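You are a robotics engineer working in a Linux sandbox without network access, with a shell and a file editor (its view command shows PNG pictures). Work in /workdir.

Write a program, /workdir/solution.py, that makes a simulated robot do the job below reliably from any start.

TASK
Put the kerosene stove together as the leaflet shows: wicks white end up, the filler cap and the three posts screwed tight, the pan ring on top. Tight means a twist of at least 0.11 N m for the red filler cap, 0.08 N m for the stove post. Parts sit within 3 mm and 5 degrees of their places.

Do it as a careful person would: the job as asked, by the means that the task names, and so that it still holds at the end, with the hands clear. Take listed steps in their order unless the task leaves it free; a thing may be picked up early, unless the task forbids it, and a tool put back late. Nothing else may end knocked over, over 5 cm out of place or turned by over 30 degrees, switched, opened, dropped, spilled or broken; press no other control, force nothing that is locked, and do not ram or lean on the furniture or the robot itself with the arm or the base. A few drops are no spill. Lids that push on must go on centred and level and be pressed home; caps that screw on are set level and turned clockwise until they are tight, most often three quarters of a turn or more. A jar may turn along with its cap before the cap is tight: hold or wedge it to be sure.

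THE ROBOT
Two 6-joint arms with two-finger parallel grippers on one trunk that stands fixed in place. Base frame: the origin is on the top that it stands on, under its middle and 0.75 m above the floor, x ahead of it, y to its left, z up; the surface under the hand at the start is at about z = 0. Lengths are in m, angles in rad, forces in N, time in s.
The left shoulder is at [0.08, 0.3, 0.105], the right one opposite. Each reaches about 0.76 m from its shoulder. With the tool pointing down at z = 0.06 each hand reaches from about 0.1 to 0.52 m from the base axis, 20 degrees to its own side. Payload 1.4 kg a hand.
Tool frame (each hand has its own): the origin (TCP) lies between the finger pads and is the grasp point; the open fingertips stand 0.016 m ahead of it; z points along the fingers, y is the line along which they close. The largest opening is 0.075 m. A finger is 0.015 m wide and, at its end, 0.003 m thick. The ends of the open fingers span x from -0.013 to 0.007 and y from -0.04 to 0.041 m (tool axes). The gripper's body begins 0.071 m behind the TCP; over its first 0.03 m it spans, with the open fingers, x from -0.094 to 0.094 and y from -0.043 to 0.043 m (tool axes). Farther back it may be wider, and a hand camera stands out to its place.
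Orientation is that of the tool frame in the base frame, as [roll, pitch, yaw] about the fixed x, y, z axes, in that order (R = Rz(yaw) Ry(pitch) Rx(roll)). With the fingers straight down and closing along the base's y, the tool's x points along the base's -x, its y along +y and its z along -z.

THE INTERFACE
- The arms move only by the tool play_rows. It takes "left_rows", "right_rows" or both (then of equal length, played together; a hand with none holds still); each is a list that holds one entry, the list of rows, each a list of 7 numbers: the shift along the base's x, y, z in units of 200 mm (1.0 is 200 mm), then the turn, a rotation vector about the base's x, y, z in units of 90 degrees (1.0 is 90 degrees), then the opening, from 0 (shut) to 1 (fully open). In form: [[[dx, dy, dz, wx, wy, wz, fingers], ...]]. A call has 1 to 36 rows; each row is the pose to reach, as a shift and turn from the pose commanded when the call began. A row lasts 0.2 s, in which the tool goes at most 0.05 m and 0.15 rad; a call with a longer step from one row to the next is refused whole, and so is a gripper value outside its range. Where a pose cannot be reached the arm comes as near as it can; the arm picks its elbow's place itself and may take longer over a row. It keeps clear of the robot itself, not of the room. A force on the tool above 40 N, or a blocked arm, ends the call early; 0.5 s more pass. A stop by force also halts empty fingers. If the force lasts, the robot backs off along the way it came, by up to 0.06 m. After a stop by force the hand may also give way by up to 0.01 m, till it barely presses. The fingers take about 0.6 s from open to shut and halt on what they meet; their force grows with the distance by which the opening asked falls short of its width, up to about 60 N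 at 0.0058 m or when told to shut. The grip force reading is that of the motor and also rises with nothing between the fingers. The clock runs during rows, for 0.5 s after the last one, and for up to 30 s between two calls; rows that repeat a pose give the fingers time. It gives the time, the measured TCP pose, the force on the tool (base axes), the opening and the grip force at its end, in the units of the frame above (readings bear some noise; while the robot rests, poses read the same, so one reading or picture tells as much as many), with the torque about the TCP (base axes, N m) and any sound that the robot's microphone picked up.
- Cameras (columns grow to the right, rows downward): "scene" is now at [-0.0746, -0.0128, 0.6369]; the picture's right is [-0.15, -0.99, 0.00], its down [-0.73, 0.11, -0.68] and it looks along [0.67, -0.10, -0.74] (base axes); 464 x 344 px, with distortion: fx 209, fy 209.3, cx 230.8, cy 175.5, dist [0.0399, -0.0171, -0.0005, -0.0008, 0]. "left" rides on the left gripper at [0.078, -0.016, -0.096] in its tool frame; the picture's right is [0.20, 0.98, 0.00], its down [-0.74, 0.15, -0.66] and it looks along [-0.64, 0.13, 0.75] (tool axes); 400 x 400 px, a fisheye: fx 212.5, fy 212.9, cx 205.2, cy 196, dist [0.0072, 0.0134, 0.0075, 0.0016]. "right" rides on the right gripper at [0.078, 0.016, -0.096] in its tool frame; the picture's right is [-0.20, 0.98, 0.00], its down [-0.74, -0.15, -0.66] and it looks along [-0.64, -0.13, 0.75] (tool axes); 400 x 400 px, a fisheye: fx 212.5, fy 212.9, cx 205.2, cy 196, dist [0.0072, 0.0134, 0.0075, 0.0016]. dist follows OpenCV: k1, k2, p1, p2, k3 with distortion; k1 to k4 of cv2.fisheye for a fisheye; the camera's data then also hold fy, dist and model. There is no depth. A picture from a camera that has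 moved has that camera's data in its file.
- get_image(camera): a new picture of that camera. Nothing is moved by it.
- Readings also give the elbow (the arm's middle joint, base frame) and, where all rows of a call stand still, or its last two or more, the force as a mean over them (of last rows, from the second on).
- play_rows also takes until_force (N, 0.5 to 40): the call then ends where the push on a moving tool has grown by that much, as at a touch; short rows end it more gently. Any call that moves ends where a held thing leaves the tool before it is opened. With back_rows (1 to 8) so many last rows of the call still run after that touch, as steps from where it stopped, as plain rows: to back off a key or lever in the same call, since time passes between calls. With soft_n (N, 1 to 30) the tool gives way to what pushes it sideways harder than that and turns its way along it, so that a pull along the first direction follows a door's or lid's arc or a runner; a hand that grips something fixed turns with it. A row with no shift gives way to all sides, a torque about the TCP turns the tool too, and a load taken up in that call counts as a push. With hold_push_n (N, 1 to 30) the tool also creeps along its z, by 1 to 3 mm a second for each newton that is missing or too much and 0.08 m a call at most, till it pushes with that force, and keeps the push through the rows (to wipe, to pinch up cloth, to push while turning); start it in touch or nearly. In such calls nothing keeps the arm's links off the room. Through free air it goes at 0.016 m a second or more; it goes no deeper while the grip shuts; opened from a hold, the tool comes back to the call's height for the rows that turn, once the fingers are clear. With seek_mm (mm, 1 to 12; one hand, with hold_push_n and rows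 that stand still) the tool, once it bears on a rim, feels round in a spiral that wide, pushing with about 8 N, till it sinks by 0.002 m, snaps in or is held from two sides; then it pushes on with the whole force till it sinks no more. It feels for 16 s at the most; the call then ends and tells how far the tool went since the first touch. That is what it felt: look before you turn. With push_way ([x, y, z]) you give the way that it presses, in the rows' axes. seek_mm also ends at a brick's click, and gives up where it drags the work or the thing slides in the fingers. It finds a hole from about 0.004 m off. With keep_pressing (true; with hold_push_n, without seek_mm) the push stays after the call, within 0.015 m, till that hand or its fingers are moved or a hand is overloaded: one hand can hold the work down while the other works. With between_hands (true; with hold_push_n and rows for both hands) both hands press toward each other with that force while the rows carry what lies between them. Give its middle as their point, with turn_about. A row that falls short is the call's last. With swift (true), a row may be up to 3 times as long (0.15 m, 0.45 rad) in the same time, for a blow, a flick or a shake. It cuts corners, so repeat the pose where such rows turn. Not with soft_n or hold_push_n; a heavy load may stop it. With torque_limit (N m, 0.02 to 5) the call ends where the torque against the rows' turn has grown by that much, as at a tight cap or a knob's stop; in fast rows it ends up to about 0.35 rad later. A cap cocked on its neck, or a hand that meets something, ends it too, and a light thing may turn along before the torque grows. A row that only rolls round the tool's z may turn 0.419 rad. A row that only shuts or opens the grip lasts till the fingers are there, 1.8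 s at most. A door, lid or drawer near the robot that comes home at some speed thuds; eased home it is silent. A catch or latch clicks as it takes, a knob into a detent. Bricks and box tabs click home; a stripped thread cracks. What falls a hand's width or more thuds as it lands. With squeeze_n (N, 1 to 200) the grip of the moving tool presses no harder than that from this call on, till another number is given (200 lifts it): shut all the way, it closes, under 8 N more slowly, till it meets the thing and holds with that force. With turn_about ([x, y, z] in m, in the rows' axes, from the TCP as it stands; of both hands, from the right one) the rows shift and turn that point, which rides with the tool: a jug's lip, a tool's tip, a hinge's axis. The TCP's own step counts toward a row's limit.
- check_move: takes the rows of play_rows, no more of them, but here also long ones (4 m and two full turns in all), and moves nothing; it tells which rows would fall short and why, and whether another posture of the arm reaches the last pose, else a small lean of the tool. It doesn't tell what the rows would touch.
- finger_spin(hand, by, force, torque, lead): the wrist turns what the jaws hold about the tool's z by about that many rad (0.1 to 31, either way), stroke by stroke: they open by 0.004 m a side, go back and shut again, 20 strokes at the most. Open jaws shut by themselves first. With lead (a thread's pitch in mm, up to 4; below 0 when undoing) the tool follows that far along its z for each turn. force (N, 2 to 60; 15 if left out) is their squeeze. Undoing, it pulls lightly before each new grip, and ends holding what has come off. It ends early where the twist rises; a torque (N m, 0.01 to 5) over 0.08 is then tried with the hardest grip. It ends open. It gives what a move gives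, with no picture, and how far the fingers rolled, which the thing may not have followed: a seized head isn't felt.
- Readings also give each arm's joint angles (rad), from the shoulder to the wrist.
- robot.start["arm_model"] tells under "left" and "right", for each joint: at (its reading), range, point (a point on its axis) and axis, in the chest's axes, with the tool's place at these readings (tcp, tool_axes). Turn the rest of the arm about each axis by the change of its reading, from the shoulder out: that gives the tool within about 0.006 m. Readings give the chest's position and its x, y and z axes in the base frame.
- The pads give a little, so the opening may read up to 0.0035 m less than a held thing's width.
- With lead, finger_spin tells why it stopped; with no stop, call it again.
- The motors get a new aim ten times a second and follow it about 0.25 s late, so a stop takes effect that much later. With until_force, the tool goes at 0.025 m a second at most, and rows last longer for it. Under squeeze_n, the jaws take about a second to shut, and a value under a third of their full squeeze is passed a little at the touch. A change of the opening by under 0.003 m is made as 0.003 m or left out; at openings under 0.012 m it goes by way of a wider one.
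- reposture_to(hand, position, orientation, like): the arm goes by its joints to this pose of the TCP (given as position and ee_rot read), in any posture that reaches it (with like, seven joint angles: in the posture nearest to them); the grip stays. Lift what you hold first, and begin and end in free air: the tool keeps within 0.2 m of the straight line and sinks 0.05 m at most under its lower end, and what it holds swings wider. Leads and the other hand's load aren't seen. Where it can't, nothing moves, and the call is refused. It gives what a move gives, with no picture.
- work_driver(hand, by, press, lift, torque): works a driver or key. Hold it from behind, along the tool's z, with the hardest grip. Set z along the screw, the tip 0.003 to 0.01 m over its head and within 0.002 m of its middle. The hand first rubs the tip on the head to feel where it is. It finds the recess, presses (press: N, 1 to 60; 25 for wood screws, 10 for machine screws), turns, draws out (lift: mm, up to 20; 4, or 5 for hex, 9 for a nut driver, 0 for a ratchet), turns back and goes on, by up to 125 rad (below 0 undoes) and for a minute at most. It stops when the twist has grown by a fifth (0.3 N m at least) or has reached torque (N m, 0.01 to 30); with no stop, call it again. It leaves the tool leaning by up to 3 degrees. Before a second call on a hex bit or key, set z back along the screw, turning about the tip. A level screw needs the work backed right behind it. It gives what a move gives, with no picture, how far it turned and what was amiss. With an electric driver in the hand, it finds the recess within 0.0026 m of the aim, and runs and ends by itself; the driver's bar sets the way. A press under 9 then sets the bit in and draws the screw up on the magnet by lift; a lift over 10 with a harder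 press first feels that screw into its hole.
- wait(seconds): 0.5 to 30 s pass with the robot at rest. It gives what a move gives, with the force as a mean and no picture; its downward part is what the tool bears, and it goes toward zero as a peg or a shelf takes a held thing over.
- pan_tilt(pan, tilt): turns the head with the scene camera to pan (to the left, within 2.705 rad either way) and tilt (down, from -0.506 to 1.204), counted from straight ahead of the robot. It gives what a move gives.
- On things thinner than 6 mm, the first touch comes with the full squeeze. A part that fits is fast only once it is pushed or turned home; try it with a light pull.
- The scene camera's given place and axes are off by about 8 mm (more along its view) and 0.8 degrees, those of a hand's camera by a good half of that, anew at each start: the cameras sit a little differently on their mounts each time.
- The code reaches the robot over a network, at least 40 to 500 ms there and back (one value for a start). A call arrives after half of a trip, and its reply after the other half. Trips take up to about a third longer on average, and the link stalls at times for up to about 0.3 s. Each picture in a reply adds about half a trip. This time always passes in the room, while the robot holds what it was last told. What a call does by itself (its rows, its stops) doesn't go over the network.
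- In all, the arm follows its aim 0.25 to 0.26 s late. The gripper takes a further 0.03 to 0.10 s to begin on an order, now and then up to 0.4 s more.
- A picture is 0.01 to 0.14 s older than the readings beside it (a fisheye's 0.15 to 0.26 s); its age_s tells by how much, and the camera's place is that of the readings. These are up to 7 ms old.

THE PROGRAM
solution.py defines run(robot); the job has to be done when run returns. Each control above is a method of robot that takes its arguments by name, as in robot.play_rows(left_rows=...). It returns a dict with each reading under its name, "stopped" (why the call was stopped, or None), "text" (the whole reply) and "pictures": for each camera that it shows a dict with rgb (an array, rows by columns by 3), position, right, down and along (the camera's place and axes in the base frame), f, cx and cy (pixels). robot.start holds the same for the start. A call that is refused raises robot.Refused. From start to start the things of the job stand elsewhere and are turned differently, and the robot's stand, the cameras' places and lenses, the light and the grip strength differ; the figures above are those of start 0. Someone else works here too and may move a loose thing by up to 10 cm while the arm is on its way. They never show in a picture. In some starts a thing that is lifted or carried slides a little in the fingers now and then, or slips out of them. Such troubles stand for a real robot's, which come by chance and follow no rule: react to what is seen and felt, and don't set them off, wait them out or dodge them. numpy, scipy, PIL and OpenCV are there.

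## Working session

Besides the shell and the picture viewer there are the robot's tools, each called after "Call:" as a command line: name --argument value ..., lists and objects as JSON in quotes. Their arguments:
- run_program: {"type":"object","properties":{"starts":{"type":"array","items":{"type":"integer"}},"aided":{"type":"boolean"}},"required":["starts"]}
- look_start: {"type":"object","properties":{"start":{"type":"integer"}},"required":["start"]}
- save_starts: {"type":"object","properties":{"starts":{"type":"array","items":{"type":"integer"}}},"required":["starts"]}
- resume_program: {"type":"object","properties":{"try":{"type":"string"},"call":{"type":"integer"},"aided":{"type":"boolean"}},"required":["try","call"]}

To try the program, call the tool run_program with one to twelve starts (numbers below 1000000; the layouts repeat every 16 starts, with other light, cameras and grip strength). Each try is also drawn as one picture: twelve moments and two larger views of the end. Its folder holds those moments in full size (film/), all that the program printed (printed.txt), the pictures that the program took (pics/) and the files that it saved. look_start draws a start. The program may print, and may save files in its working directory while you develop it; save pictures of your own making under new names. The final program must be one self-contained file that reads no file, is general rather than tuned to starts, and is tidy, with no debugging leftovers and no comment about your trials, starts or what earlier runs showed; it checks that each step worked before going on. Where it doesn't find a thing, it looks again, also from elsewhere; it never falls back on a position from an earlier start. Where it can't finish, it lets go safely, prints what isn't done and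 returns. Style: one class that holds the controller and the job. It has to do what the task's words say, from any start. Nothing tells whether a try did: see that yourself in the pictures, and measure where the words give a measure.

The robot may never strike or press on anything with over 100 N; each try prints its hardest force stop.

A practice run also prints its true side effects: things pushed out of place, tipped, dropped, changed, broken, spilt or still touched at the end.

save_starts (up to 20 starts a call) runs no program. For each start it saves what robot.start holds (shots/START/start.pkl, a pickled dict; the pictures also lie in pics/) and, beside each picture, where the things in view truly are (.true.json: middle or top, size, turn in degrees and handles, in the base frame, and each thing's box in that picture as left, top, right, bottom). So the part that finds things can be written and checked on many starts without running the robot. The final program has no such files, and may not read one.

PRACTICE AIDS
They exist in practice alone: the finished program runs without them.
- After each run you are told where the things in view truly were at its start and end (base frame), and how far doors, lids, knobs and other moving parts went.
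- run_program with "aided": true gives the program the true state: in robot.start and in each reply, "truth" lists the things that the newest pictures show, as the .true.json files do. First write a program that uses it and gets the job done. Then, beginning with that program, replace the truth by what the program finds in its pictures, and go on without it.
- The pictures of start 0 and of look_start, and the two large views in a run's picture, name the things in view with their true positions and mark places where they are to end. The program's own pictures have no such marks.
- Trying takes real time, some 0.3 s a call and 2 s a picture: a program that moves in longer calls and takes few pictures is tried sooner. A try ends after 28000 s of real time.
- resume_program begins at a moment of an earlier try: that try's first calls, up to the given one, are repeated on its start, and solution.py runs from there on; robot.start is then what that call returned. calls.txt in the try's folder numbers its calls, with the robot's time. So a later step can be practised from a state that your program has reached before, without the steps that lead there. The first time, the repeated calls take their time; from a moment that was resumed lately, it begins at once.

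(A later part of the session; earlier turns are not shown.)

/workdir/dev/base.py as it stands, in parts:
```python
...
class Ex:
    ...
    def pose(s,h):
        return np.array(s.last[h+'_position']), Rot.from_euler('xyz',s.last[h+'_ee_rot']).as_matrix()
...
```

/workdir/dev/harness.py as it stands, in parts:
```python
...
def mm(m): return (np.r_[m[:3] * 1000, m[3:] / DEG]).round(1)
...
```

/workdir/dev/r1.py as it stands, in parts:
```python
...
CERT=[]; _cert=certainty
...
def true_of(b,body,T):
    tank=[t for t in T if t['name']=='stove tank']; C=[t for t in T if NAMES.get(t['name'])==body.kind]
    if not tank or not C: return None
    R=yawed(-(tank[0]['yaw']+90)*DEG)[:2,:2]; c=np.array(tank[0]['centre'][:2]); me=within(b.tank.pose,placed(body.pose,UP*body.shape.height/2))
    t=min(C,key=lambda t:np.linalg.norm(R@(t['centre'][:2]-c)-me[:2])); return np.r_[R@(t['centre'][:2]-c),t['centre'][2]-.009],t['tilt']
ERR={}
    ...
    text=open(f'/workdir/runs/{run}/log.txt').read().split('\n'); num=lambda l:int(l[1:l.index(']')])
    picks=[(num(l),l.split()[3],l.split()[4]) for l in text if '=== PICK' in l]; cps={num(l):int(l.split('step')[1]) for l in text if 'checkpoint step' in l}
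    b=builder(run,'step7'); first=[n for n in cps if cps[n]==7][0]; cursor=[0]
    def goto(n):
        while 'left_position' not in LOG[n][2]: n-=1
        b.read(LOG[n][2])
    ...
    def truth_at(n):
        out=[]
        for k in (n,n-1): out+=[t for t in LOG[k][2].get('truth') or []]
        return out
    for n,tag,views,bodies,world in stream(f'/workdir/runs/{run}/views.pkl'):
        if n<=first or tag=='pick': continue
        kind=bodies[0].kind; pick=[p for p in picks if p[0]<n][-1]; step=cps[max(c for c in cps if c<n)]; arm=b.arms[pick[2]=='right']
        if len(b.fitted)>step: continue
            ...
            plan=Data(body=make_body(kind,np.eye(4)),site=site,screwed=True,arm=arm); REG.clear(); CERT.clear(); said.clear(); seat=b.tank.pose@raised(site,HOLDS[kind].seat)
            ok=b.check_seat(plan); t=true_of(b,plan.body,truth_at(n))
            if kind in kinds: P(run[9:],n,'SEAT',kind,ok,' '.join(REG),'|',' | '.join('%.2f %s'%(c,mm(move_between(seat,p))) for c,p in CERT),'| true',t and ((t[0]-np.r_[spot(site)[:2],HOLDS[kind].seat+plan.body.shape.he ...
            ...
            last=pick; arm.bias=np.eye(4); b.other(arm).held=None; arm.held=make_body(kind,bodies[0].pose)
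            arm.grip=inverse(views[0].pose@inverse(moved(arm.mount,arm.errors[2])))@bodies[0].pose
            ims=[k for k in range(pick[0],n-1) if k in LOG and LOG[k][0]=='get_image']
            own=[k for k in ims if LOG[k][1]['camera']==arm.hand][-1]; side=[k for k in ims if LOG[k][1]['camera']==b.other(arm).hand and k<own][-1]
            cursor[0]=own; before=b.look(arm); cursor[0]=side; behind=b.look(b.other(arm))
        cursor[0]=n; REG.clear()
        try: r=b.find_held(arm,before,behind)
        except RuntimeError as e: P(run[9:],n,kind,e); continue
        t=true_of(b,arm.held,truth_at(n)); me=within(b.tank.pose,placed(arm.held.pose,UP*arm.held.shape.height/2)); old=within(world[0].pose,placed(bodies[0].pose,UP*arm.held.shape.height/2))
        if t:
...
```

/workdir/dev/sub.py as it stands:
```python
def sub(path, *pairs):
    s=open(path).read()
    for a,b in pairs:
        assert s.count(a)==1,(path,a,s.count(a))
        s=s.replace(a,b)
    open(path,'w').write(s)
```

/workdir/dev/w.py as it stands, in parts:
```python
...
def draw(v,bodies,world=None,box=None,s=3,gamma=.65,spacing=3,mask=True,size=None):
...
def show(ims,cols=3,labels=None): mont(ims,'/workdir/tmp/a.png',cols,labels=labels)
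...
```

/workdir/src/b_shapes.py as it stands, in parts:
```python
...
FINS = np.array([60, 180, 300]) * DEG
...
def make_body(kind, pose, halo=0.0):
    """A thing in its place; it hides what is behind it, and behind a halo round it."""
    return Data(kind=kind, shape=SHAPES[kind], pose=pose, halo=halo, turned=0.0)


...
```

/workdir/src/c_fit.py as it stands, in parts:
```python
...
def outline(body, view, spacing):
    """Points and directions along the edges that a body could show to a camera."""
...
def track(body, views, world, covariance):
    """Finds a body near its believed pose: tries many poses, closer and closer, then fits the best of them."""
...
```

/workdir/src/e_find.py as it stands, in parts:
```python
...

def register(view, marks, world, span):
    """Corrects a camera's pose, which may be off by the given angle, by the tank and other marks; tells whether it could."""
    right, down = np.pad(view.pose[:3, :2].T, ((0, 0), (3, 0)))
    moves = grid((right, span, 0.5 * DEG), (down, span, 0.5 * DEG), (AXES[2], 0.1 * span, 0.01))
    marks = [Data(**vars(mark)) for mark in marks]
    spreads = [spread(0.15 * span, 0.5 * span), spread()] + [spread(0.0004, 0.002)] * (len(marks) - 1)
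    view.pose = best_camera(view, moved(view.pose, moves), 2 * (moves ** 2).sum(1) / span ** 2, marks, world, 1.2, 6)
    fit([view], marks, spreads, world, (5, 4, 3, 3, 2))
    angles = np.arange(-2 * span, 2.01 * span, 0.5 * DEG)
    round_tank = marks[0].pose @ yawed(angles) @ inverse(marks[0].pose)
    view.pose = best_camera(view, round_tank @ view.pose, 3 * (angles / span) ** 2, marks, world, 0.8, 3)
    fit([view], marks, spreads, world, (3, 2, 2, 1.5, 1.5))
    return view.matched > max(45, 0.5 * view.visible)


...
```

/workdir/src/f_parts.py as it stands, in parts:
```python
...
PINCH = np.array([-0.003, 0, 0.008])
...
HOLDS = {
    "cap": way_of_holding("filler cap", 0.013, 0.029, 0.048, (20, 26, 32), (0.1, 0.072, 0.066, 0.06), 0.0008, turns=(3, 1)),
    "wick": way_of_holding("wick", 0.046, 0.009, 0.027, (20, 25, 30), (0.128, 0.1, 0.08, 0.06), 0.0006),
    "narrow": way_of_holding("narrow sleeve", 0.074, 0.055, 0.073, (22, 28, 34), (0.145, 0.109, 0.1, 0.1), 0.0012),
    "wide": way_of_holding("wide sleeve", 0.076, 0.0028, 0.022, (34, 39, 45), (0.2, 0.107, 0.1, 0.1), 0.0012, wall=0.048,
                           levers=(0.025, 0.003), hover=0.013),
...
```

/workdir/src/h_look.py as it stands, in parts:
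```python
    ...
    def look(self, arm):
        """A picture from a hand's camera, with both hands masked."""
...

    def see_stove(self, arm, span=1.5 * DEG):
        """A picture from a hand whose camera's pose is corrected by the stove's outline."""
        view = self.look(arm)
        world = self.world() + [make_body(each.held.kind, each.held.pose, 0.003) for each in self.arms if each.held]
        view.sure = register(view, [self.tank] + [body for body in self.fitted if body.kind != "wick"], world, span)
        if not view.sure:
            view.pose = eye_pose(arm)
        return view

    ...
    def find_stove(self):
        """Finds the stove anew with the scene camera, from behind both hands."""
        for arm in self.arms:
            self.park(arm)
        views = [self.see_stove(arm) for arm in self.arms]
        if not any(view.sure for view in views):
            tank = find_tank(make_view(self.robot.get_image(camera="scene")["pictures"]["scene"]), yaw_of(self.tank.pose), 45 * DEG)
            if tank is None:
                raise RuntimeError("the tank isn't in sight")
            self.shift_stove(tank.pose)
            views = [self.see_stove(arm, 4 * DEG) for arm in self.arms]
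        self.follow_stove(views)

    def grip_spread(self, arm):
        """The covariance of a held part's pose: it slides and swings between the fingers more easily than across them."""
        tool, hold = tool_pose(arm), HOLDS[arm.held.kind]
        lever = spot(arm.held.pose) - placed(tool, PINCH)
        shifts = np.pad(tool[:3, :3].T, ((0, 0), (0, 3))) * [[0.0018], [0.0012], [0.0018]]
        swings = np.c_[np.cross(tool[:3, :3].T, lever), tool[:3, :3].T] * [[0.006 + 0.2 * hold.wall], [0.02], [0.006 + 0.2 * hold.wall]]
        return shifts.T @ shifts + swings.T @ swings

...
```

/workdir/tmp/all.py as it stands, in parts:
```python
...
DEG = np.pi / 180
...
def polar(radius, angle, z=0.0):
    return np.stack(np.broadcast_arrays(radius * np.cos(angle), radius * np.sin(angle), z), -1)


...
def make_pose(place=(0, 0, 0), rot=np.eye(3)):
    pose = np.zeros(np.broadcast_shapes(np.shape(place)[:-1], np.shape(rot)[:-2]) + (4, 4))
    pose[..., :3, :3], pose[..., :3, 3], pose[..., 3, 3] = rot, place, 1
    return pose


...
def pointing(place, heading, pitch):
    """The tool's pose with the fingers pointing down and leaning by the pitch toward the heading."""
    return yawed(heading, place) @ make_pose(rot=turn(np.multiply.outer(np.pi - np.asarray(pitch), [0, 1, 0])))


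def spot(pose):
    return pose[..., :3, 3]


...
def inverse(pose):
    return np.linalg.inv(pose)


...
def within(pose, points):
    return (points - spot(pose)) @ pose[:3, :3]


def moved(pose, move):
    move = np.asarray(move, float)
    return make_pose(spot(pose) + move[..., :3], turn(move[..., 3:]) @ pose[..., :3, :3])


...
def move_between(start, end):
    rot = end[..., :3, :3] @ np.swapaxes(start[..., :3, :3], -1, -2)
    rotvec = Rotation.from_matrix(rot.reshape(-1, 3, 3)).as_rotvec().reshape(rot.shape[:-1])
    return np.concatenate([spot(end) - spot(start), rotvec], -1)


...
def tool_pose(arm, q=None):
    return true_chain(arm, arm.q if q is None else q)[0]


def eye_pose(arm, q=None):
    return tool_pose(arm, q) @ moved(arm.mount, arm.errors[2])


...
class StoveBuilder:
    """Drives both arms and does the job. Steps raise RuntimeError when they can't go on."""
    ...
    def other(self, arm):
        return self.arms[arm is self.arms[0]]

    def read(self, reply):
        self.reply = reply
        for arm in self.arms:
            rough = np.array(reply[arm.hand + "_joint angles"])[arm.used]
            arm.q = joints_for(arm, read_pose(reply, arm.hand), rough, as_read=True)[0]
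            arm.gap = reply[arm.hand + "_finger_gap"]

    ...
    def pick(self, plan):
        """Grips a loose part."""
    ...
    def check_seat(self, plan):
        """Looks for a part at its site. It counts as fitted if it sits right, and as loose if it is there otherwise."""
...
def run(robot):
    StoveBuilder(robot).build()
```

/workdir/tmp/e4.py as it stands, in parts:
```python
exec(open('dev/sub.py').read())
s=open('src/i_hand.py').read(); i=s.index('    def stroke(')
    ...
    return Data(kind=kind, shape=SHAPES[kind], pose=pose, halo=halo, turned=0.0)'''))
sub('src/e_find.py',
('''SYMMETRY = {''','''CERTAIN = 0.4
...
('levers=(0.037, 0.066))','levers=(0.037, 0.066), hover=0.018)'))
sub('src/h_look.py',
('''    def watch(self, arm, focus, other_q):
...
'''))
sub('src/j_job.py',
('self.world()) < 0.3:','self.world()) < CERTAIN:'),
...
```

```bash
cd /workdir && python3 - <<'E'
exec(open('dev/sub.py').read())
sub('src/e_find.py',
('''def register(view, marks, world, span):''','''def register(view, marks, others, span):'''),
('''    marks = [Data(**vars(mark)) for mark in marks]
''','''    marks = [Data(**vars(mark)) for mark in marks]
    world = marks + others
'''))
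sub('src/h_look.py',
('''    def see_stove(self, arm, span=1.5 * DEG):
        """A picture from a hand whose camera's pose is corrected by the stove's outline."""
        view = self.look(arm)
        world = self.world() + [make_body(each.held.kind, each.held.pose, 0.003) for each in self.arms if each.held]
        view.sure = register(view, [self.tank] + [body for body in self.fitted if body.kind != "wick"], world, span)
''','''    def see_stove(self, arm, part=None, span=1.5 * DEG):
        """A picture from a hand whose camera's pose is corrected by the stove's outline, of which a part may hide some."""
        view = self.look(arm)
        parts = [make_body(body.kind, body.pose, 0.003) for body in [part] + [each.held for each in self.arms] if body]
        marks = [self.tank] + [body for body in self.fitted if body.kind != "wick"]
        view.sure = register(view, marks, self.loose + parts + [body for body in self.fitted if body.kind == "wick"], span)
'''),
('self.see_stove(arm, 4 * DEG)','self.see_stove(arm, span=4 * DEG)'))
sub('src/j_job.py',
('''        views = [self.see_stove(arm) for arm in self.arms]
        track(body''','''        views = [self.see_stove(arm, body) for arm in self.arms]
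        track(body'''))
E
(python3 dev/r1.py '015_start3[2-6]' narrow,wide,spreader,post,shield,ring > tmp/r1a.txt 2>&1 &  python3 dev/r1.py '015_start[34][7-9134]' narrow,wide,spreader,post,shield,ring > tmp/r1b.txt 2>&1; wait); grep -hv "SEAT narrow\|SEAT wide\|SEAT spreader" tmp/r1a.txt tmp/r1b.txt | cut -c1-170
```

```text
32 342 post right 235/306 319/401 [(123, 153), (112, 143)] err [ 6.8  3.8 -2.4] old [-0.3 -1.1 -1.5] tilt 0.8 true 0
32 348 post right 238/332 310/383 [(110, 150), (111, 147)] err [ 6.9  3.3 -4. ] old [-0.5 -1.4 -0.9] tilt 0.3 true 0
32 406 SEAT post True 174/218 154/172 | 0.57 [-0.1  1.7 -0.1  0.   0.1 -2.3] | true [0. 1. 0.] 0
32 462 SEAT post True 442/561 332/410 | 0.66 [-0.   0.  -0.  -0.1 -0.2 -7.5] | true [1. 0. 0.] 0
32 515 SEAT post True 255/330 407/538 | 0.56 [ 1.3 -0.8 -0.7  0.   0.2 -2.4] | true [-0.  0.  0.] 0
32 545 SEAT shield True 232/353 327/429 | 0.54 [ 0.2  0.7 -0.6 -0.1  0.4 -0. ] | true [ 0.  0. -0.] 0
32 721 SEAT ring True 301/445 304/339 | 0.55 [-2.1  3.2  1.4  0.  -0.6  0. ] | true [-0.  1. 10.] 0
33 426 SEAT post True 240/304 125/142 | 0.69 [ 0.4 -1.  -0.6 -0.   0.1 10.7] | true [-0.  0.  0.] 0
33 484 SEAT post True 447/555 249/320 | 0.64 [ 0.1 -0.2  0.  -0.1 -0.1 -8.2] | true [-1. -1.  0.] 0
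33 539 SEAT post True 330/435 408/517 | 0.56 [ 0.9 -0.4 -0.1 -0.1  0.1 -4.1] | true [ 0. -0.  0.] 0
33 567 SEAT shield True 263/368 327/426 | 0.59 [-0.1  0.5 -0.4 -0.1  0.3 -0. ] | true [ 0.  0. -0.] 0
33 601 SEAT ring True 322/429 263/335 | 0.57 [-1.1 -1.   1.9  0.2 -0.4 -0. ] | true [ 0.  0. 10.] 0
34 415 SEAT post True 181/245 167/227 | 0.68 [-0.8 -1.2  0.2 -0.1  0.4  3.7] | true [-0. -1.  0.] 0
34 483 SEAT post True 485/579 230/314 | 0.62 [ 0.3  0.  -0.2  0.  -0.  -5.3] | true [-0.  0.  0.] 0
34 565 SEAT post False 396/483 386/500 | 0.58 [ 6.2  3.1 -0.5  0.8 -0.8 -3.1] | true [0. 0. 0.] 0
34 635 SEAT post True 387/481 412/538 | 0.58 [ 0.5 -0.7 -0.6  0.2  0.  -2.5] | true [-1.  0.  0.] 0
34 762 SEAT shield True 247/322 396/524 | 0.58 [-0.1 -0.  -0.2 -0.1  0.2 -0. ] | true [ 0.  0. -0.] 0
34 789 SEAT ring True 238/329 286/332 | 0.58 [-1.   1.7  1.3 -0.5 -0.2 -0. ] | true [-0.  1. 10.] 0
35 292 narrow right 326/382 284/383 [(118, 139), (35, 64)] err [ 2.3  2.  -1.5] old [ 2.4  2.1 -1.5] tilt 0.4 true 0
35 303 narrow right 329/382 275/382 [(120, 139), (26, 67)] err [ 2.1  1.7 -1.5] old [ 2.1  1.8 -1.5] tilt 0.3 true 0
35 346 wide right 218/258 249/337 [(159, 211), (32, 88)] err [-2.8 -1.2  1.8] old [-2.9 -1.2  1.8] tilt 1.1 true 4
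35 354 wide right 267/321 258/339 [(171, 196), (34, 71)] err [ 2.8  1.9 -0.6] old [ 0.9  0.6 -0.2] tilt 0.8 true 0
35 469 SEAT post True 205/269 200/262 | 0.65 [-0.3 -0.4  0.4 -0.2  0.2  1.2] | true [-0.  0.  0.] 0
35 555 SEAT post True 252/327 307/389 | 0.63 [-0.   0.7 -0.7  0.1 -0.2 -2.7] | true [1. 0. 0.] 0
35 640 SEAT post True 243/296 244/324 | 0.61 [-0.1  0.6 -0.1  0.2 -0.1  6.6] | true [0. 0. 0.] 0
35 668 SEAT shield True 274/355 389/463 | 0.67 [-0.7 -0.8 -0.9  0.1  0.3 -0. ] | true [ 0.  0. -0.] 0
35 1007 SEAT ring True 290/369 303/344 | 0.53 [-0.9 -0.   1.1 -0.   0.2  0. ] | true [ 0.  0. 10.] 0
36 414 SEAT post False 182/223 411/520 | 0.22 [  8.3 -10.5  -6.7   0.9   4.4 112.4] | true [  48.  -59. -133.] 90
('narrow', 7) 20 new med 0.6 90% 1.2 max 3.0 z -0.3+-0.5 old med 0.6 90% 1.2 max 3.2 z -0.3+-0.5
('post', 10) 27 new med 1.0 90% 2.1 max 7.8 z -0.3+-0.9 old med 2.4 90% 11.5 max 14.3 z -1.6+-1.8
('post', 11) 15 new med 0.6 90% 1.2 max 1.7 z 0.1+-0.2 old med 0.7 90% 2.3 max 2.5 z 0.3+-0.3
('post', 12) 12 new med 0.9 90% 1.7 max 1.8 z 0.2+-0.5 old med 1.3 90% 1.8 max 1.9 z -0.5+-1.1
('ring', 14) 52 new med 0.7 90% 1.4 max 2.3 z -9.6+-0.5 old med 3.0 90% 5.2 max 8.4 z -7.5+-1.2
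('shield', 13) 12 new med 0.9 90% 1.3 max 1.4 z -0.3+-0.4 old med 1.8 90% 3.0 max 3.9 z 0.6+-1.0
('spreader', 9) 15 new med 0.6 90% 1.0 max 1.2 z -1.1+-0.3 old med 0.6 90% 1.0 max 1.5 z -1.0+-0.3
('wide', 8) 17 new med 0.9 90% 2.5 max 3.4 z 0.4+-1.1 old med 0.9 90% 2.2 max 3.2 z 0.5+-1.0
33 426 SEAT post True 240/304 125/142 | 0.69 [ 0.4 -1.  -0.6 -0.   0.1 -3.5] | true [-0.  0.  0.] 0
33 484 SEAT post True 448/555 249/320 | 0.64 [ 0.1 -0.2  0.  -0.2 -0.1 -7.5] | true [-1. -1.  0.] 0
33 539 SEAT post True 327/435 413/517 | 0.57 [ 1.5 -0.  -0.3 -0.2  0.2 -3.2] | true [ 0. -0.  0.] 0
33 567 SEAT shield True 257/368 328/426 | 0.59 [-0.1  0.6 -0.4 -0.1  0.3 -0. ] | true [ 0.  0. -0.] 0
33 580 ring right 363/470 298/393 [(103, 148), (154, 268)] err [-2.1 -1.4 -9.1] old [-1.8 -1.5 -8. ] tilt 0.7 true 1
33 601 SEAT ring True 320/429 262/335 | 0.57 [-1.1 -1.   1.9  0.2 -0.3 -0. ] | true [ 0.  0. 10.] 0
34 415 SEAT post True 181/245 167/227 | 0.68 [-0.9 -1.1  0.1  0.   0.4 10.4] | true [-0. -1.  0.] 0
34 483 SEAT post True 485/579 233/314 | 0.62 [ 0.4 -0.  -0.1 -0.  -0.1 -8. ] | true [-0.  0.  0.] 0
34 565 SEAT post False 394/483 382/498 | 0.58 [ 6.2  3.1 -0.6  0.8 -0.7 -3.9] | true [0. 0. 0.] 0
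34 635 SEAT post True 394/482 410/538 | 0.58 [ 0.5 -0.6 -0.6  0.2 -0.   4.5] | true [-1.  0.  0.] 0
34 762 SEAT shield True 251/321 399/524 | 0.58 [-0.  -0.  -0.2 -0.1  0.2 -0. ] | true [ 0.  0. -0.] 0
34 789 SEAT ring True 240/329 288/332 | 0.58 [-1.   1.7  1.3 -0.5 -0.2 -0. ] | true [-0.  1. 10.] 0
37 326 wide right 340/387 252/330 [(164, 199), (41, 71)] err [ 3.4  1.1 -0.7] old [ 3.2  1.1 -0.6] tilt 0.5 true 0
37 413 SEAT post True 195/267 174/220 | 0.65 [-1.2 -1.4  0.4 -0.1  0.4 -5.9] | true [-0. -1.  0.] 0
37 471 SEAT post True 469/569 244/309 | 0.61 [-0.1 -0.  -0.  -0.  -0.1 -3.8] | true [-0. -1.  0.] 0
37 496 post right 499/634 451/574 [(172, 182), (42, 123)] err [5.1 5.3 0.3] old [-0.4  0.3  0.6] tilt 1.4 true 1
37 500 post right 511/636 445/565 [(173, 187), (58, 116)] err [3.8 4.2 0.1] old [-0.6  0.2  0.5] tilt 2.1 true 2
37 559 SEAT post True 368/451 437/508 | 0.54 [ 1.2 -0.3 -0.5  0.2  0.1 -2.6] | true [-0.  0.  0.] 0
37 584 shield left 367/481 288/448 [(144, 180), (42, 87)] err [ 4.6 -4.  -0.7] old [-0.5 -1.   1. ] tilt 1.4 true 1
37 588 SEAT shield True 319/441 287/450 | 0.66 [ 0.5  0.6 -0.4  0.4  0.1  0. ] | true [ 0.  0. -0.] 0
37 622 SEAT ring True 259/338 325/350 | 0.58 [2.3 1.4 1.1 0.2 0.4 0. ] | true [ 1.  1. 10.] 0
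38 309 wide right 302/361 246/331 [(182, 209), (42, 77)] err [ 2.4  1.3 -0.5] old [ 2.4  1.4 -0.1] tilt 0.4 true 0
38 485 SEAT post True 176/231 163/224 | 0.59 [-0.8  1.5  0.5  0.1  0.1  0.3] | true [-0.  2.  0.] 0
38 509 post left 257/385 306/413 [(171, 194), (92, 118)] err [-2.4 -0.7  0.1] old [-2.  -1.1  0.8] tilt 0.4 true 0
38 546 SEAT post True 391/549 253/333 | 0.53 [-0.6  0.1  0.2 -0.1 -0.2 -5.1] | true [1. 0. 0.] 0
38 628 SEAT post False 283/365 358/475 | 0.55 [  4.4   0.8  -1.5  -0.4   0.2 -54. ] | true [-1.  0.  0.] 0
38 663 shield left U104/220 411/569 [(90, 151), (64, 96)] err [ 2.7  0.  -0.4] old [-4.2  1.   3.5] tilt 1.0 true 1
38 671 SEAT shield True 217/317 335/457 | 0.62 [-0.   0.  -0.4  0.2  0.2  0. ] | true [ 0.  0. -0.] 0
38 702 SEAT ring True 254/377 300/351 | 0.56 [1.2 1.4 0.8 0.5 0.7 0. ] | true [ 1.  1. 10.] 0
39 495 SEAT post True 232/302 177/211 | 0.70 [-0.2 -0.1 -0.6 -0.1  0.5  2.1] | true [-0.  0.  0.] 0
39 555 SEAT post True 483/572 244/290 | 0.63 [-0.2 -0.1 -0.2 -0.1 -0.1  3.4] | true [-0.  0.  0.] 0
39 616 SEAT post True 381/446 416/498 | 0.61 [ 0.7 -1.1 -0.4  0.   0.1 -5.5] | true [ 1. -1.  0.] 0
39 628 shield left 190/215 405/523 [(185, 221), (43, 91)] err [-3.6  0.6  2.7] old [-3.6  0.7  3.6] tilt 0.6 true 1
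39 634 shield left 143/192 418/537 [(158, 205), (42, 82)] err [-4.7  0.8  2.3] old [-5.2  1.   3.1] tilt 2.0 true 1
39 644 shield left 166/224 415/521 [(135, 201), (36, 86)] err [-3.4  0.7  2.9] old [-3.5  1.1  3.7] tilt 0.7 true 1
39 654 shield left U143/286 352/434 [(110, 179), (54, 95)] err [-3.1  0.1  1.1] old [-0.6  0.6  0.8] tilt 0.8 true 1
39 658 SEAT shield True 293/363 366/438 | 0.71 [ 0.3 -0.2 -0.6 -0.   0.2 -0. ] | true [ 0.  0. -0.] 0
39 692 SEAT ring True 266/334 319/344 | 0.56 [ 1.1  1.6  1.3 -0.3  0.3 -0. ] | true [ 1.  0. 10.] 0
41 321 wide right 260/366 257/330 [(160, 180), (13, 74)] err [ 4.4  1.3 -2.1] old [0.8 0.1 0. ] tilt 0.6 true 1
41 442 SEAT post True 202/242 129/174 | 0.59 [-0.3  1.2  0.2  0.   0.  -0.2] | true [-0.  1.  0.] 0
41 500 SEAT post True 474/562 228/313 | 0.58 [-0.1  0.2 -0.2 -0.3 -0.1  2.1] | true [-0.  0.  0.] 0
41 589 SEAT post True 262/324 199/275 | 0.66 [-0.  -0.7  0.1  0.   0.1  6.6] | true [-1.  1.  0.] 0
43 340 post left 214/281 263/360 [(157, 162), (117, 128)] err [-0.1  3.  -1.1] old [-0.3 -1.4  1. ] tilt 0.1 true 0
43 374 SEAT post True 198/274 107/141 | 0.65 [-0.1 -3.1 -0.2  0.3  0.5  0.1] | true [-0. -1.  0.] 0
43 456 SEAT post True 178/240 321/379 | 0.62 [ 0.4  0.1  0.2  0.1 -0.2  0.2] | true [1. 0. 0.] 0
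44 323 wide right 289/373 259/369 [(178, 203), (44, 76)] err [ 3.   1.7 -1. ] old [ 2.2  1.3 -0. ] tilt 0.2 true 0
44 443 SEAT post True 122/173 105/149 | 0.66 [ 1.2  1.3 -1.4  0.3  0.5  3.3] | true [-0.  0.  0.] 0
44 522 SEAT post True 248/364 298/352 | 0.61 [ -0.9  -1.2   0.2  -0.1  -0.1 -11. ] | true [-0. -1.  0.] 0
44 579 SEAT post False 398/540 405/494 | 0.55 [ 4.7  2.1 -2.8 -0.7  0.9 -8.8] | true [ 0. -1.  0.] 0
44 631 SEAT post False 404/545 405/502 | 0.57 [  6.    3.   -2.5  -0.1   0.2 -37.1] | true [1. 0. 0.] 0
44 770 SEAT post False 394/531 391/501 | 0.59 [  6.8   3.9  -0.8   2.1  -1.1 -43.8] | true [-1.  0.  0.] 0
44 826 SEAT post False 397/534 407/503 | 0.58 [ 5.3  2.6 -2.3 -0.1  0.4  1.2] | true [0. 0. 0.] 0
47 366 SEAT post False 194/255 106/128 | 0.73 [-0.8 -5.   0.1 -0.   0.5 61. ] | true [-1. -1.  0.] 0
47 383 post right 334/399 342/479 [(96, 131), (134, 143)] err [1.4 3.7 0.7] old [-0.8 -0.4  0.4] tilt 1.8 true 2
47 387 post right 343/407 337/479 [(95, 134), (131, 144)] err [1.1 3.  0.4] old [-1.  -0.6  0.4] tilt 1.8 true 2
47 458 SEAT post True 219/258 348/414 | 0.60 [ 1.2  1.  -0.5 -0.1 -0.  -1.4] | true [-1.  0.  0.] 0
47 540 SEAT post True 231/276 487/596 | 0.59 [ 1.2 -0.7 -0.5 -0.1 -0.1 -1.7] | true [ 1. -0.  0.] 0
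47 568 SEAT shield True 279/376 363/459 | 0.63 [-0.2 -0.4 -0.2 -0.2  0.2 -0. ] | true [ 0.  0. -0.] 0
47 585 ring right 427/514 346/421 [(109, 195), (163, 279)] err [  1.6   2.3 -10.6] old [  0.6  -1.2 -10. ] tilt 3.2 true 2
47 590 ring right 408/515 350/414 [(108, 195), (147, 272)] err [  1.6   2.8 -10.6] old [-1.   1.4 -8.6] tilt 2.7 true 2
47 594 ring right 433/526 343/401 [(104, 195), (154, 272)] err [  1.1   2.6 -11.3] old [-2.1  2.5 -8.8] tilt 2.2 true 2
47 611 SEAT ring True 354/435 315/355 | 0.52 [-0.5  1.2  1.2 -0.5  0.  -0. ] | true [ 0.  0. 10.] 0
('narrow', 7) 26 new med 0.6 90% 0.9 max 1.2 z -0.2+-0.3 old med 0.6 90% 0.9 max 1.1 z -0.2+-0.3
('post', 10) 40 new med 0.7 90% 1.5 max 3.0 z -0.1+-0.4 old med 1.2 90% 7.0 max 8.0 z -0.6+-1.2
('post', 11) 30 new med 1.0 90% 2.4 max 3.9 z -0.0+-0.4 old med 0.9 90% 2.2 max 2.5 z 0.0+-0.6
('post', 12) 39 new med 0.8 90% 1.3 max 7.3 z -0.0+-0.5 old med 0.8 90% 1.4 max 1.4 z -0.5+-1.0
('ring', 14) 21 new med 1.3 90% 2.8 max 3.2 z -9.8+-0.6 old med 1.3 90% 2.6 max 3.9 z -8.7+-1.2
('shield', 13) 25 new med 1.4 90% 3.6 max 6.1 z 0.4+-1.1 old med 2.2 90% 4.3 max 5.3 z 1.3+-2.0
('spreader', 9) 28 new med 0.7 90% 1.0 max 1.1 z -1.2+-0.3 old med 0.6 90% 1.1 max 1.2 z -1.2+-0.3
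('wide', 8) 23 new med 0.9 90% 3.3 max 4.6 z -0.3+-0.6 old med 0.9 90% 2.5 max 3.4 z -0.1+-0.3
```

```bash
cd /workdir && python3 - <<'E'
exec(open('dev/sub.py').read())
sub('dev/r1.py',
("ERR={}\n","""ERR={}; SHOW=os.environ.get('SHOW','').split(','); IMS=[]; LAB=[]; SEEN=[]; _see=StoveBuilder.see_stove
def see(b,*a,**k): v=_see(b,*a,**k); SEEN[:]=SEEN[-1:]+[v]; return v
StoveBuilder.see_stove=see
def maybe(run,n,b,body):
    if f'{run[9:]}@{n}' in SHOW:
        for v in SEEN:
            v.rgb=v.rgb*(0.7+0.3*v.free[...,None]); w=[x for x in b.world() if x is not body]; P('eye',mm(np.r_[within(b.tank.pose,spot(v.pose)),0,0,0])[:3],'vs kin',mm(move_between(eye_pose(v.arm,v.q),v.pose)))
            IMS.append(draw(v,[body,b.tank]+[x for x in b.fitted if x.kind!='wick' and x is not body],[body]+w,size=700,spacing=5)); LAB.append(f'{run[9:]} {n}')
        show(IMS,2,LAB)
"""),
("ok=b.check_seat(plan); ","ok=b.check_seat(plan); maybe(run,n,b,make_body(kind,CERT[-1][1])); "),
("        t=true_of(b,arm.held,truth_at(n)); me","        maybe(run,n,b,arm.held); t=true_of(b,arm.held,truth_at(n)); me"),
("t['centre'][2]-.009]","t['centre'][2]-.009-.0095*(body.kind=='ring')]"))
E
SHOW=32@342,47@366 python3 dev/r1.py '015_start[34][27]' post | grep "^eye\|32 34\|47 36" | cut -c1-170
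```

```text
eye [-16.9 -69.1 252.7] vs kin [-0.  0.  0.  0.  0.  0.]
eye [ 68.2 225.4 143.5] vs kin [ 0.2  1.1  0.6  0.3  0.  -0.7]
32 342 post right 235/306 319/401 [(123, 153), (112, 143)] err [ 6.8  3.8 -2.4] old [-0.3 -1.1 -1.5] tilt 0.8 true 0
32 348 post right 238/332 310/383 [(110, 150), (111, 147)] err [ 6.9  3.3 -4. ] old [-0.5 -1.4 -0.9] tilt 0.3 true 0
eye [ -3.3  93.5 251.8] vs kin [-2.6  1.  -0.6 -0.5  0.1 -0.6]
eye [ -58.8 -337.4  287. ] vs kin [ 0.  -1.2 -1.4  0.4  0.1 -0.1]
47 366 SEAT post False 194/255 106/128 | 0.73 [-1.  -4.9  0.  -0.1  0.5  2.1] | true [-1. -1.  0.] 0
```

View /workdir/tmp/a.png

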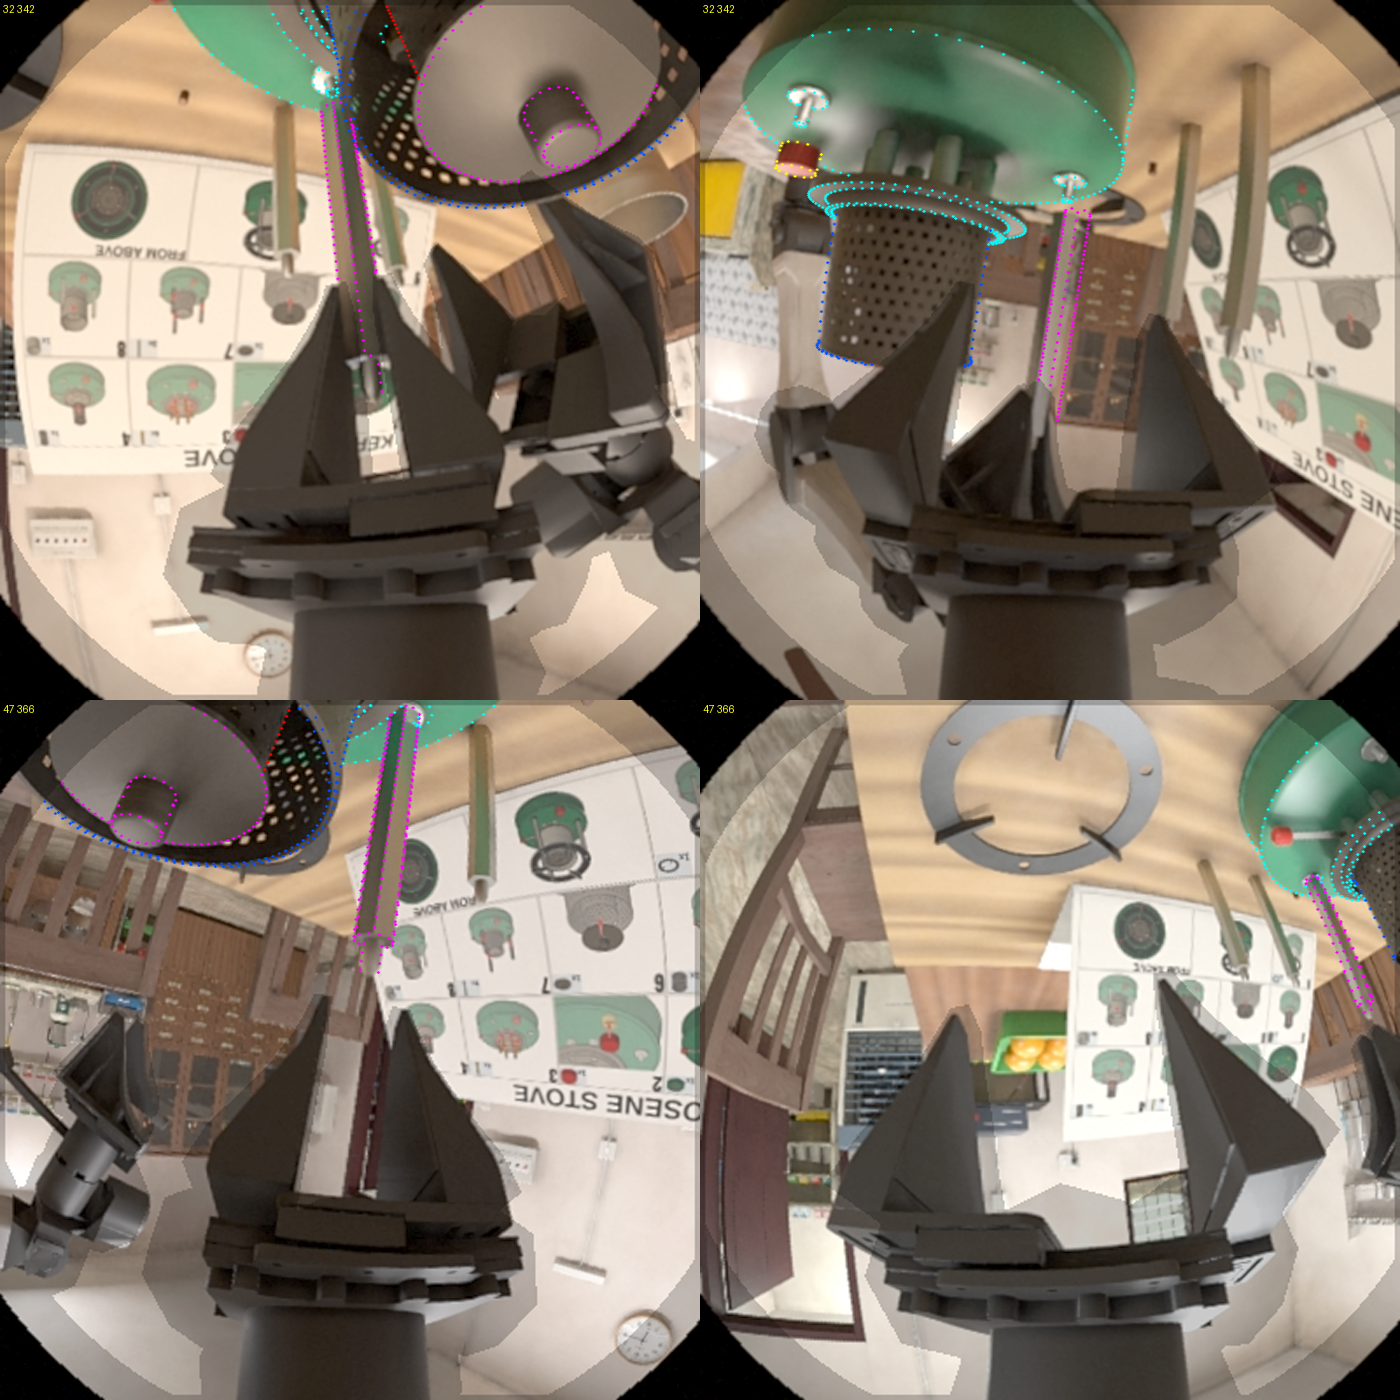

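```bash
cd /workdir && python3 - <<'E'
exec(open('dev/sub.py').read())
sub('dev/r1.py',
("picks=[(num(l),l.split()[3],l.split()[4]) for","picks=[(num(l),l.split()[3],l.split()[4],float(l.split()[8])*DEG) for"),
("        if n<=first or tag=='pick': continue\n","        if tag=='pick': picked=(n,bodies[0].pose)\n        if n<=first or tag=='pick': continue\n"),
("""            arm.grip=inverse(views[0].pose@inverse(moved(arm.mount,arm.errors[2])))@bodies[0].pose
""","""            hold=HOLDS[kind]; goto(picked[0]); G=inverse(tool_pose(arm))@picked[1]
            spots=[(polar(0.058,FINS[0],hold.height),FINS[0]+flip) for flip in (0,np.pi)] if kind=='ring' else [([0,s*hold.wall,hold.height],0.) for s in (-1,1)]
            g=min([inverse(pointing(p,h,pick[3])@make_pose(-PINCH)) for p,h in spots],key=lambda g:np.abs(g-G).sum()); arm.grip=moved(g,move_between(g,G)*[1,0,1,0,1,0])
"""),
("""            cursor[0]=own; before=b.look(arm); cursor[0]=side; behind=b.look(b.other(arm))
""","""            cursor[0]=side; goto(side); behind=b.look(b.other(arm)); cursor[0]=own; goto(own); before=b.look(arm); arm.held.pose=tool_pose(arm)@arm.grip
            if hold.over>hold.entry+.04: track(arm.held,[before],b.world(),b.grip_spread(arm)); arm.grip=inverse(tool_pose(arm))@arm.held.pose
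            goto(n)
"""))
E
cat > dev/r1all.sh <<'E'
#!/bin/sh
cd /workdir; python3 dev/r1.py '015_start3[2-7]' $1 $2 > tmp/r1a.txt 2>&1 &  python3 dev/r1.py '015_start3[89]' $1 $2 > tmp/r1b.txt 2>&1;  python3 dev/r1.py '015_start4*' $1 $2 >> tmp/r1b.txt 2>&1; wait
E
chmod +x dev/r1all.sh; dev/r1all.sh narrow,wide,spreader,post,shield,ring; grep -hv "SEAT" tmp/r1a.txt tmp/r1b.txt | cut -c1-170
```

```text
32 342 post right 236/306 319/401 [(126, 153), (111, 143)] err [ 6.8  3.8 -2.4] old [-0.3 -1.1 -1.5] tilt 0.8 true 0
32 348 post right 237/333 314/385 [(109, 142), (108, 148)] err [ 6.9  3.8 -3.6] old [-0.5 -1.4 -0.9] tilt 0.3 true 0
34 302 wide right 216/259 301/391 [(192, 224), (64, 97)] err [2.1 1.6 0.4] old [0.1 0.2 0.4] tilt 1.6 true 2
34 307 wide right 296/382 265/338 [(177, 219), (53, 75)] err [ 2.1  1.5 -0.9] old [ 1.8  1.4 -0.6] tilt 1.5 true 1
35 292 narrow right 327/382 284/383 [(119, 139), (37, 64)] err [ 2.4  2.1 -1.5] old [ 2.4  2.1 -1.5] tilt 0.4 true 0
35 303 narrow right 331/381 275/382 [(120, 139), (28, 63)] err [ 2.1  1.7 -1.5] old [ 2.1  1.8 -1.5] tilt 0.4 true 0
35 337 wide right 228/257 260/339 [(167, 207), (35, 84)] err [-2.3 -1.1  1.6] old [-2.  -0.9  1.6] tilt 0.9 true 4
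35 346 wide right 220/258 249/338 [(144, 198), (32, 85)] err [-3.7 -0.7  1.9] old [-2.9 -1.2  1.8] tilt 1.2 true 4
35 354 wide right 267/321 258/339 [(171, 197), (33, 71)] err [ 2.8  1.9 -0.6] old [ 0.9  0.6 -0.2] tilt 0.8 true 0
35 398 post left 245/327 282/397 [(110, 152), (128, 133)] err [ 0.1  4.2 -0.9] old [-0.2  0.4 -3.6] tilt 2.0 true 2
37 326 wide right 340/387 255/331 [(172, 207), (39, 68)] err [ 3.   1.  -0.7] old [ 3.2  1.1 -0.6] tilt 0.5 true 0
37 584 shield left 369/481 287/448 [(147, 187), (53, 95)] err [ 1.8 -2.  -0.4] old [-0.5 -1.   1. ] tilt 1.4 true 1
37 602 ring right 446/519 237/288 [(109, 191), (134, 255)] err [ 0.1  2.8 -0.7] old [1.1 1.6 1.8] tilt 3.9 true 3
('narrow', 7) 23 new med 0.5 90% 1.1 max 3.2 z -0.2+-0.5 old med 0.5 90% 1.0 max 3.2 z -0.3+-0.5
('post', 10) 30 new med 1.0 90% 2.6 max 7.9 z -0.2+-0.8 old med 2.1 90% 11.0 max 14.3 z -1.5+-1.8
('post', 11) 18 new med 0.6 90% 1.3 max 1.6 z 0.0+-0.2 old med 0.8 90% 2.2 max 2.5 z 0.2+-0.3
('post', 12) 23 new med 0.9 90% 1.4 max 1.7 z 0.2+-0.5 old med 0.7 90% 1.5 max 1.9 z -0.2+-1.0
('ring', 14) 55 new med 0.7 90% 1.9 max 2.8 z -0.2+-0.5 old med 2.8 90% 5.1 max 8.4 z 2.0+-1.2
('shield', 13) 15 new med 1.0 90% 1.7 max 2.7 z -0.4+-0.5 old med 1.7 90% 2.8 max 3.9 z 0.6+-0.9
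('spreader', 9) 18 new med 0.6 90% 1.0 max 1.3 z -1.1+-0.3 old med 0.6 90% 1.1 max 1.5 z -1.0+-0.3
('wide', 8) 19 new med 1.2 90% 3.3 max 3.8 z 0.4+-1.0 old med 1.1 90% 2.5 max 3.4 z 0.4+-1.0
38 309 wide right 296/360 243/330 [(181, 209), (41, 77)] err [ 2.4  1.3 -0.5] old [ 2.4  1.4 -0.1] tilt 0.5 true 0
39 628 shield left 186/210 409/521 [(185, 221), (45, 91)] err [-3.4  0.5  2.7] old [-3.6  0.7  3.6] tilt 0.7 true 1
39 634 shield left 140/192 414/538 [(159, 205), (45, 82)] err [-4.6  0.7  2.2] old [-5.2  1.   3.1] tilt 1.9 true 1
39 644 shield left 169/225 415/522 [(136, 201), (36, 86)] err [-3.3  0.8  2.9] old [-3.5  1.1  3.7] tilt 0.7 true 1
('narrow', 7) 6 new med 0.7 90% 0.8 max 0.9 z -0.3+-0.2 old med 0.7 90% 0.8 max 0.8 z -0.3+-0.2
('post', 10) 17 new med 0.7 90% 1.3 max 1.6 z -0.1+-0.4 old med 6.5 90% 7.6 max 8.0 z -1.4+-0.9
('post', 11) 6 new med 1.5 90% 2.1 max 2.4 z -0.1+-0.5 old med 1.9 90% 2.3 max 2.4 z 0.1+-0.4
('post', 12) 6 new med 0.6 90% 1.0 max 1.2 z -0.1+-0.4 old med 0.6 90% 1.0 max 1.1 z -0.4+-0.6
('ring', 14) 6 new med 1.0 90% 1.4 max 1.5 z 0.1+-0.4 old med 1.0 90% 1.5 max 1.8 z 1.6+-0.5
('shield', 13) 13 new med 1.7 90% 3.5 max 4.6 z 0.3+-1.7 old med 3.7 90% 4.9 max 5.3 z 1.4+-2.5
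('spreader', 9) 6 new med 0.7 90% 1.1 max 1.1 z -1.2+-0.3 old med 0.7 90% 1.1 max 1.2 z -1.1+-0.3
('wide', 8) 5 new med 1.0 90% 2.1 max 2.7 z -0.2+-0.3 old med 1.0 90% 2.1 max 2.7 z -0.1+-0.2
41 321 wide right 263/366 257/330 [(159, 180), (16, 74)] err [ 4.3  1.3 -2. ] old [0.8 0.1 0. ] tilt 0.6 true 1
44 323 wide right 289/373 259/369 [(171, 200), (44, 76)] err [ 2.9  1.7 -1. ] old [ 2.2  1.3 -0. ] tilt 0.1 true 0
('narrow', 7) 11 new med 0.7 90% 1.2 max 1.2 z -0.3+-0.3 old med 0.7 90% 1.1 max 1.1 z -0.3+-0.3
('post', 10) 11 new med 0.9 90% 2.1 max 2.3 z -0.2+-0.4 old med 0.9 90% 1.5 max 1.9 z -0.4+-1.4
('post', 11) 13 new med 1.0 90% 1.3 max 2.4 z 0.0+-0.5 old med 1.0 90% 2.0 max 2.5 z -0.1+-0.8
('post', 12) 16 new med 0.8 90% 1.2 max 2.0 z -0.1+-0.5 old med 1.2 90% 1.4 max 1.4 z -0.8+-1.2
('ring', 14) 5 new med 0.8 90% 1.2 max 1.4 z -0.0+-0.4 old med 2.6 90% 3.7 max 3.9 z -0.1+-1.3
('shield', 13) 3 new med 0.4 90% 0.4 max 0.4 z -0.2+-0.5 old med 1.9 90% 3.4 max 3.7 z 1.5+-1.4
('spreader', 9) 13 new med 0.8 90% 1.1 max 1.1 z -1.3+-0.3 old med 0.8 90% 1.0 max 1.1 z -1.3+-0.3
('wide', 8) 11 new med 0.9 90% 3.4 max 4.5 z -0.3+-0.7 old med 0.9 90% 1.2 max 2.5 z -0.1+-0.3
```

```bash
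cd /workdir && sed -i 's/IMS.append(draw(v,\[body,b.tank\]+\[x for x in b.fitted if x.kind!=.wick. and x is not body\],\[body\]+w,size=700,spacing=5))/c=placed(body.pose,UP*body.shape.height\/2); r=int(np.clip(1.3*max(body.shape.radius,body.shape.height\/2)*212\/np.linalg.norm(c-spot(v.pose))+15,45,190)); IMS.append(draw(v,[body],[body]+w,around(v,c,r),size=520,spacing=5))/; s/show(IMS,2,LAB)/show(np.array(IMS)[np.r_[0:len(IMS):2,1:len(IMS):2]],len(IMS)\/\/2,[LAB[i] for i in np.r_[0:len(IMS):2,1:len(IMS):2]])/' dev/r1.py && SHOW=32@342,41@321,39@634 python3 dev/r1.py '015_start[34][129]' post,wide,shield | grep "^eye" | cut -c1-170
```

```text
eye [-16.9 -69.2 252.7] vs kin [-0.  0.  0.  0.  0.  0.]
eye [ 68.2 225.4 143.5] vs kin [ 0.2  1.1  0.6  0.3  0.  -0.7]
eye [-77.2 120.8 213.6] vs kin [ 0. -0. -0.  0.  0. -0.]
eye [-242.4  -69.6  179. ] vs kin [-1.7  1.5 -0.  -0.   0.  -0.2]
eye [-130.6  -53.1  203.8] vs kin [-0.  0.  0.  0. -0.  0.]
eye [-46.5 237.6 179.2] vs kin [ 0.9  0.1  0.3  0.2 -0.1 -0.5]
```

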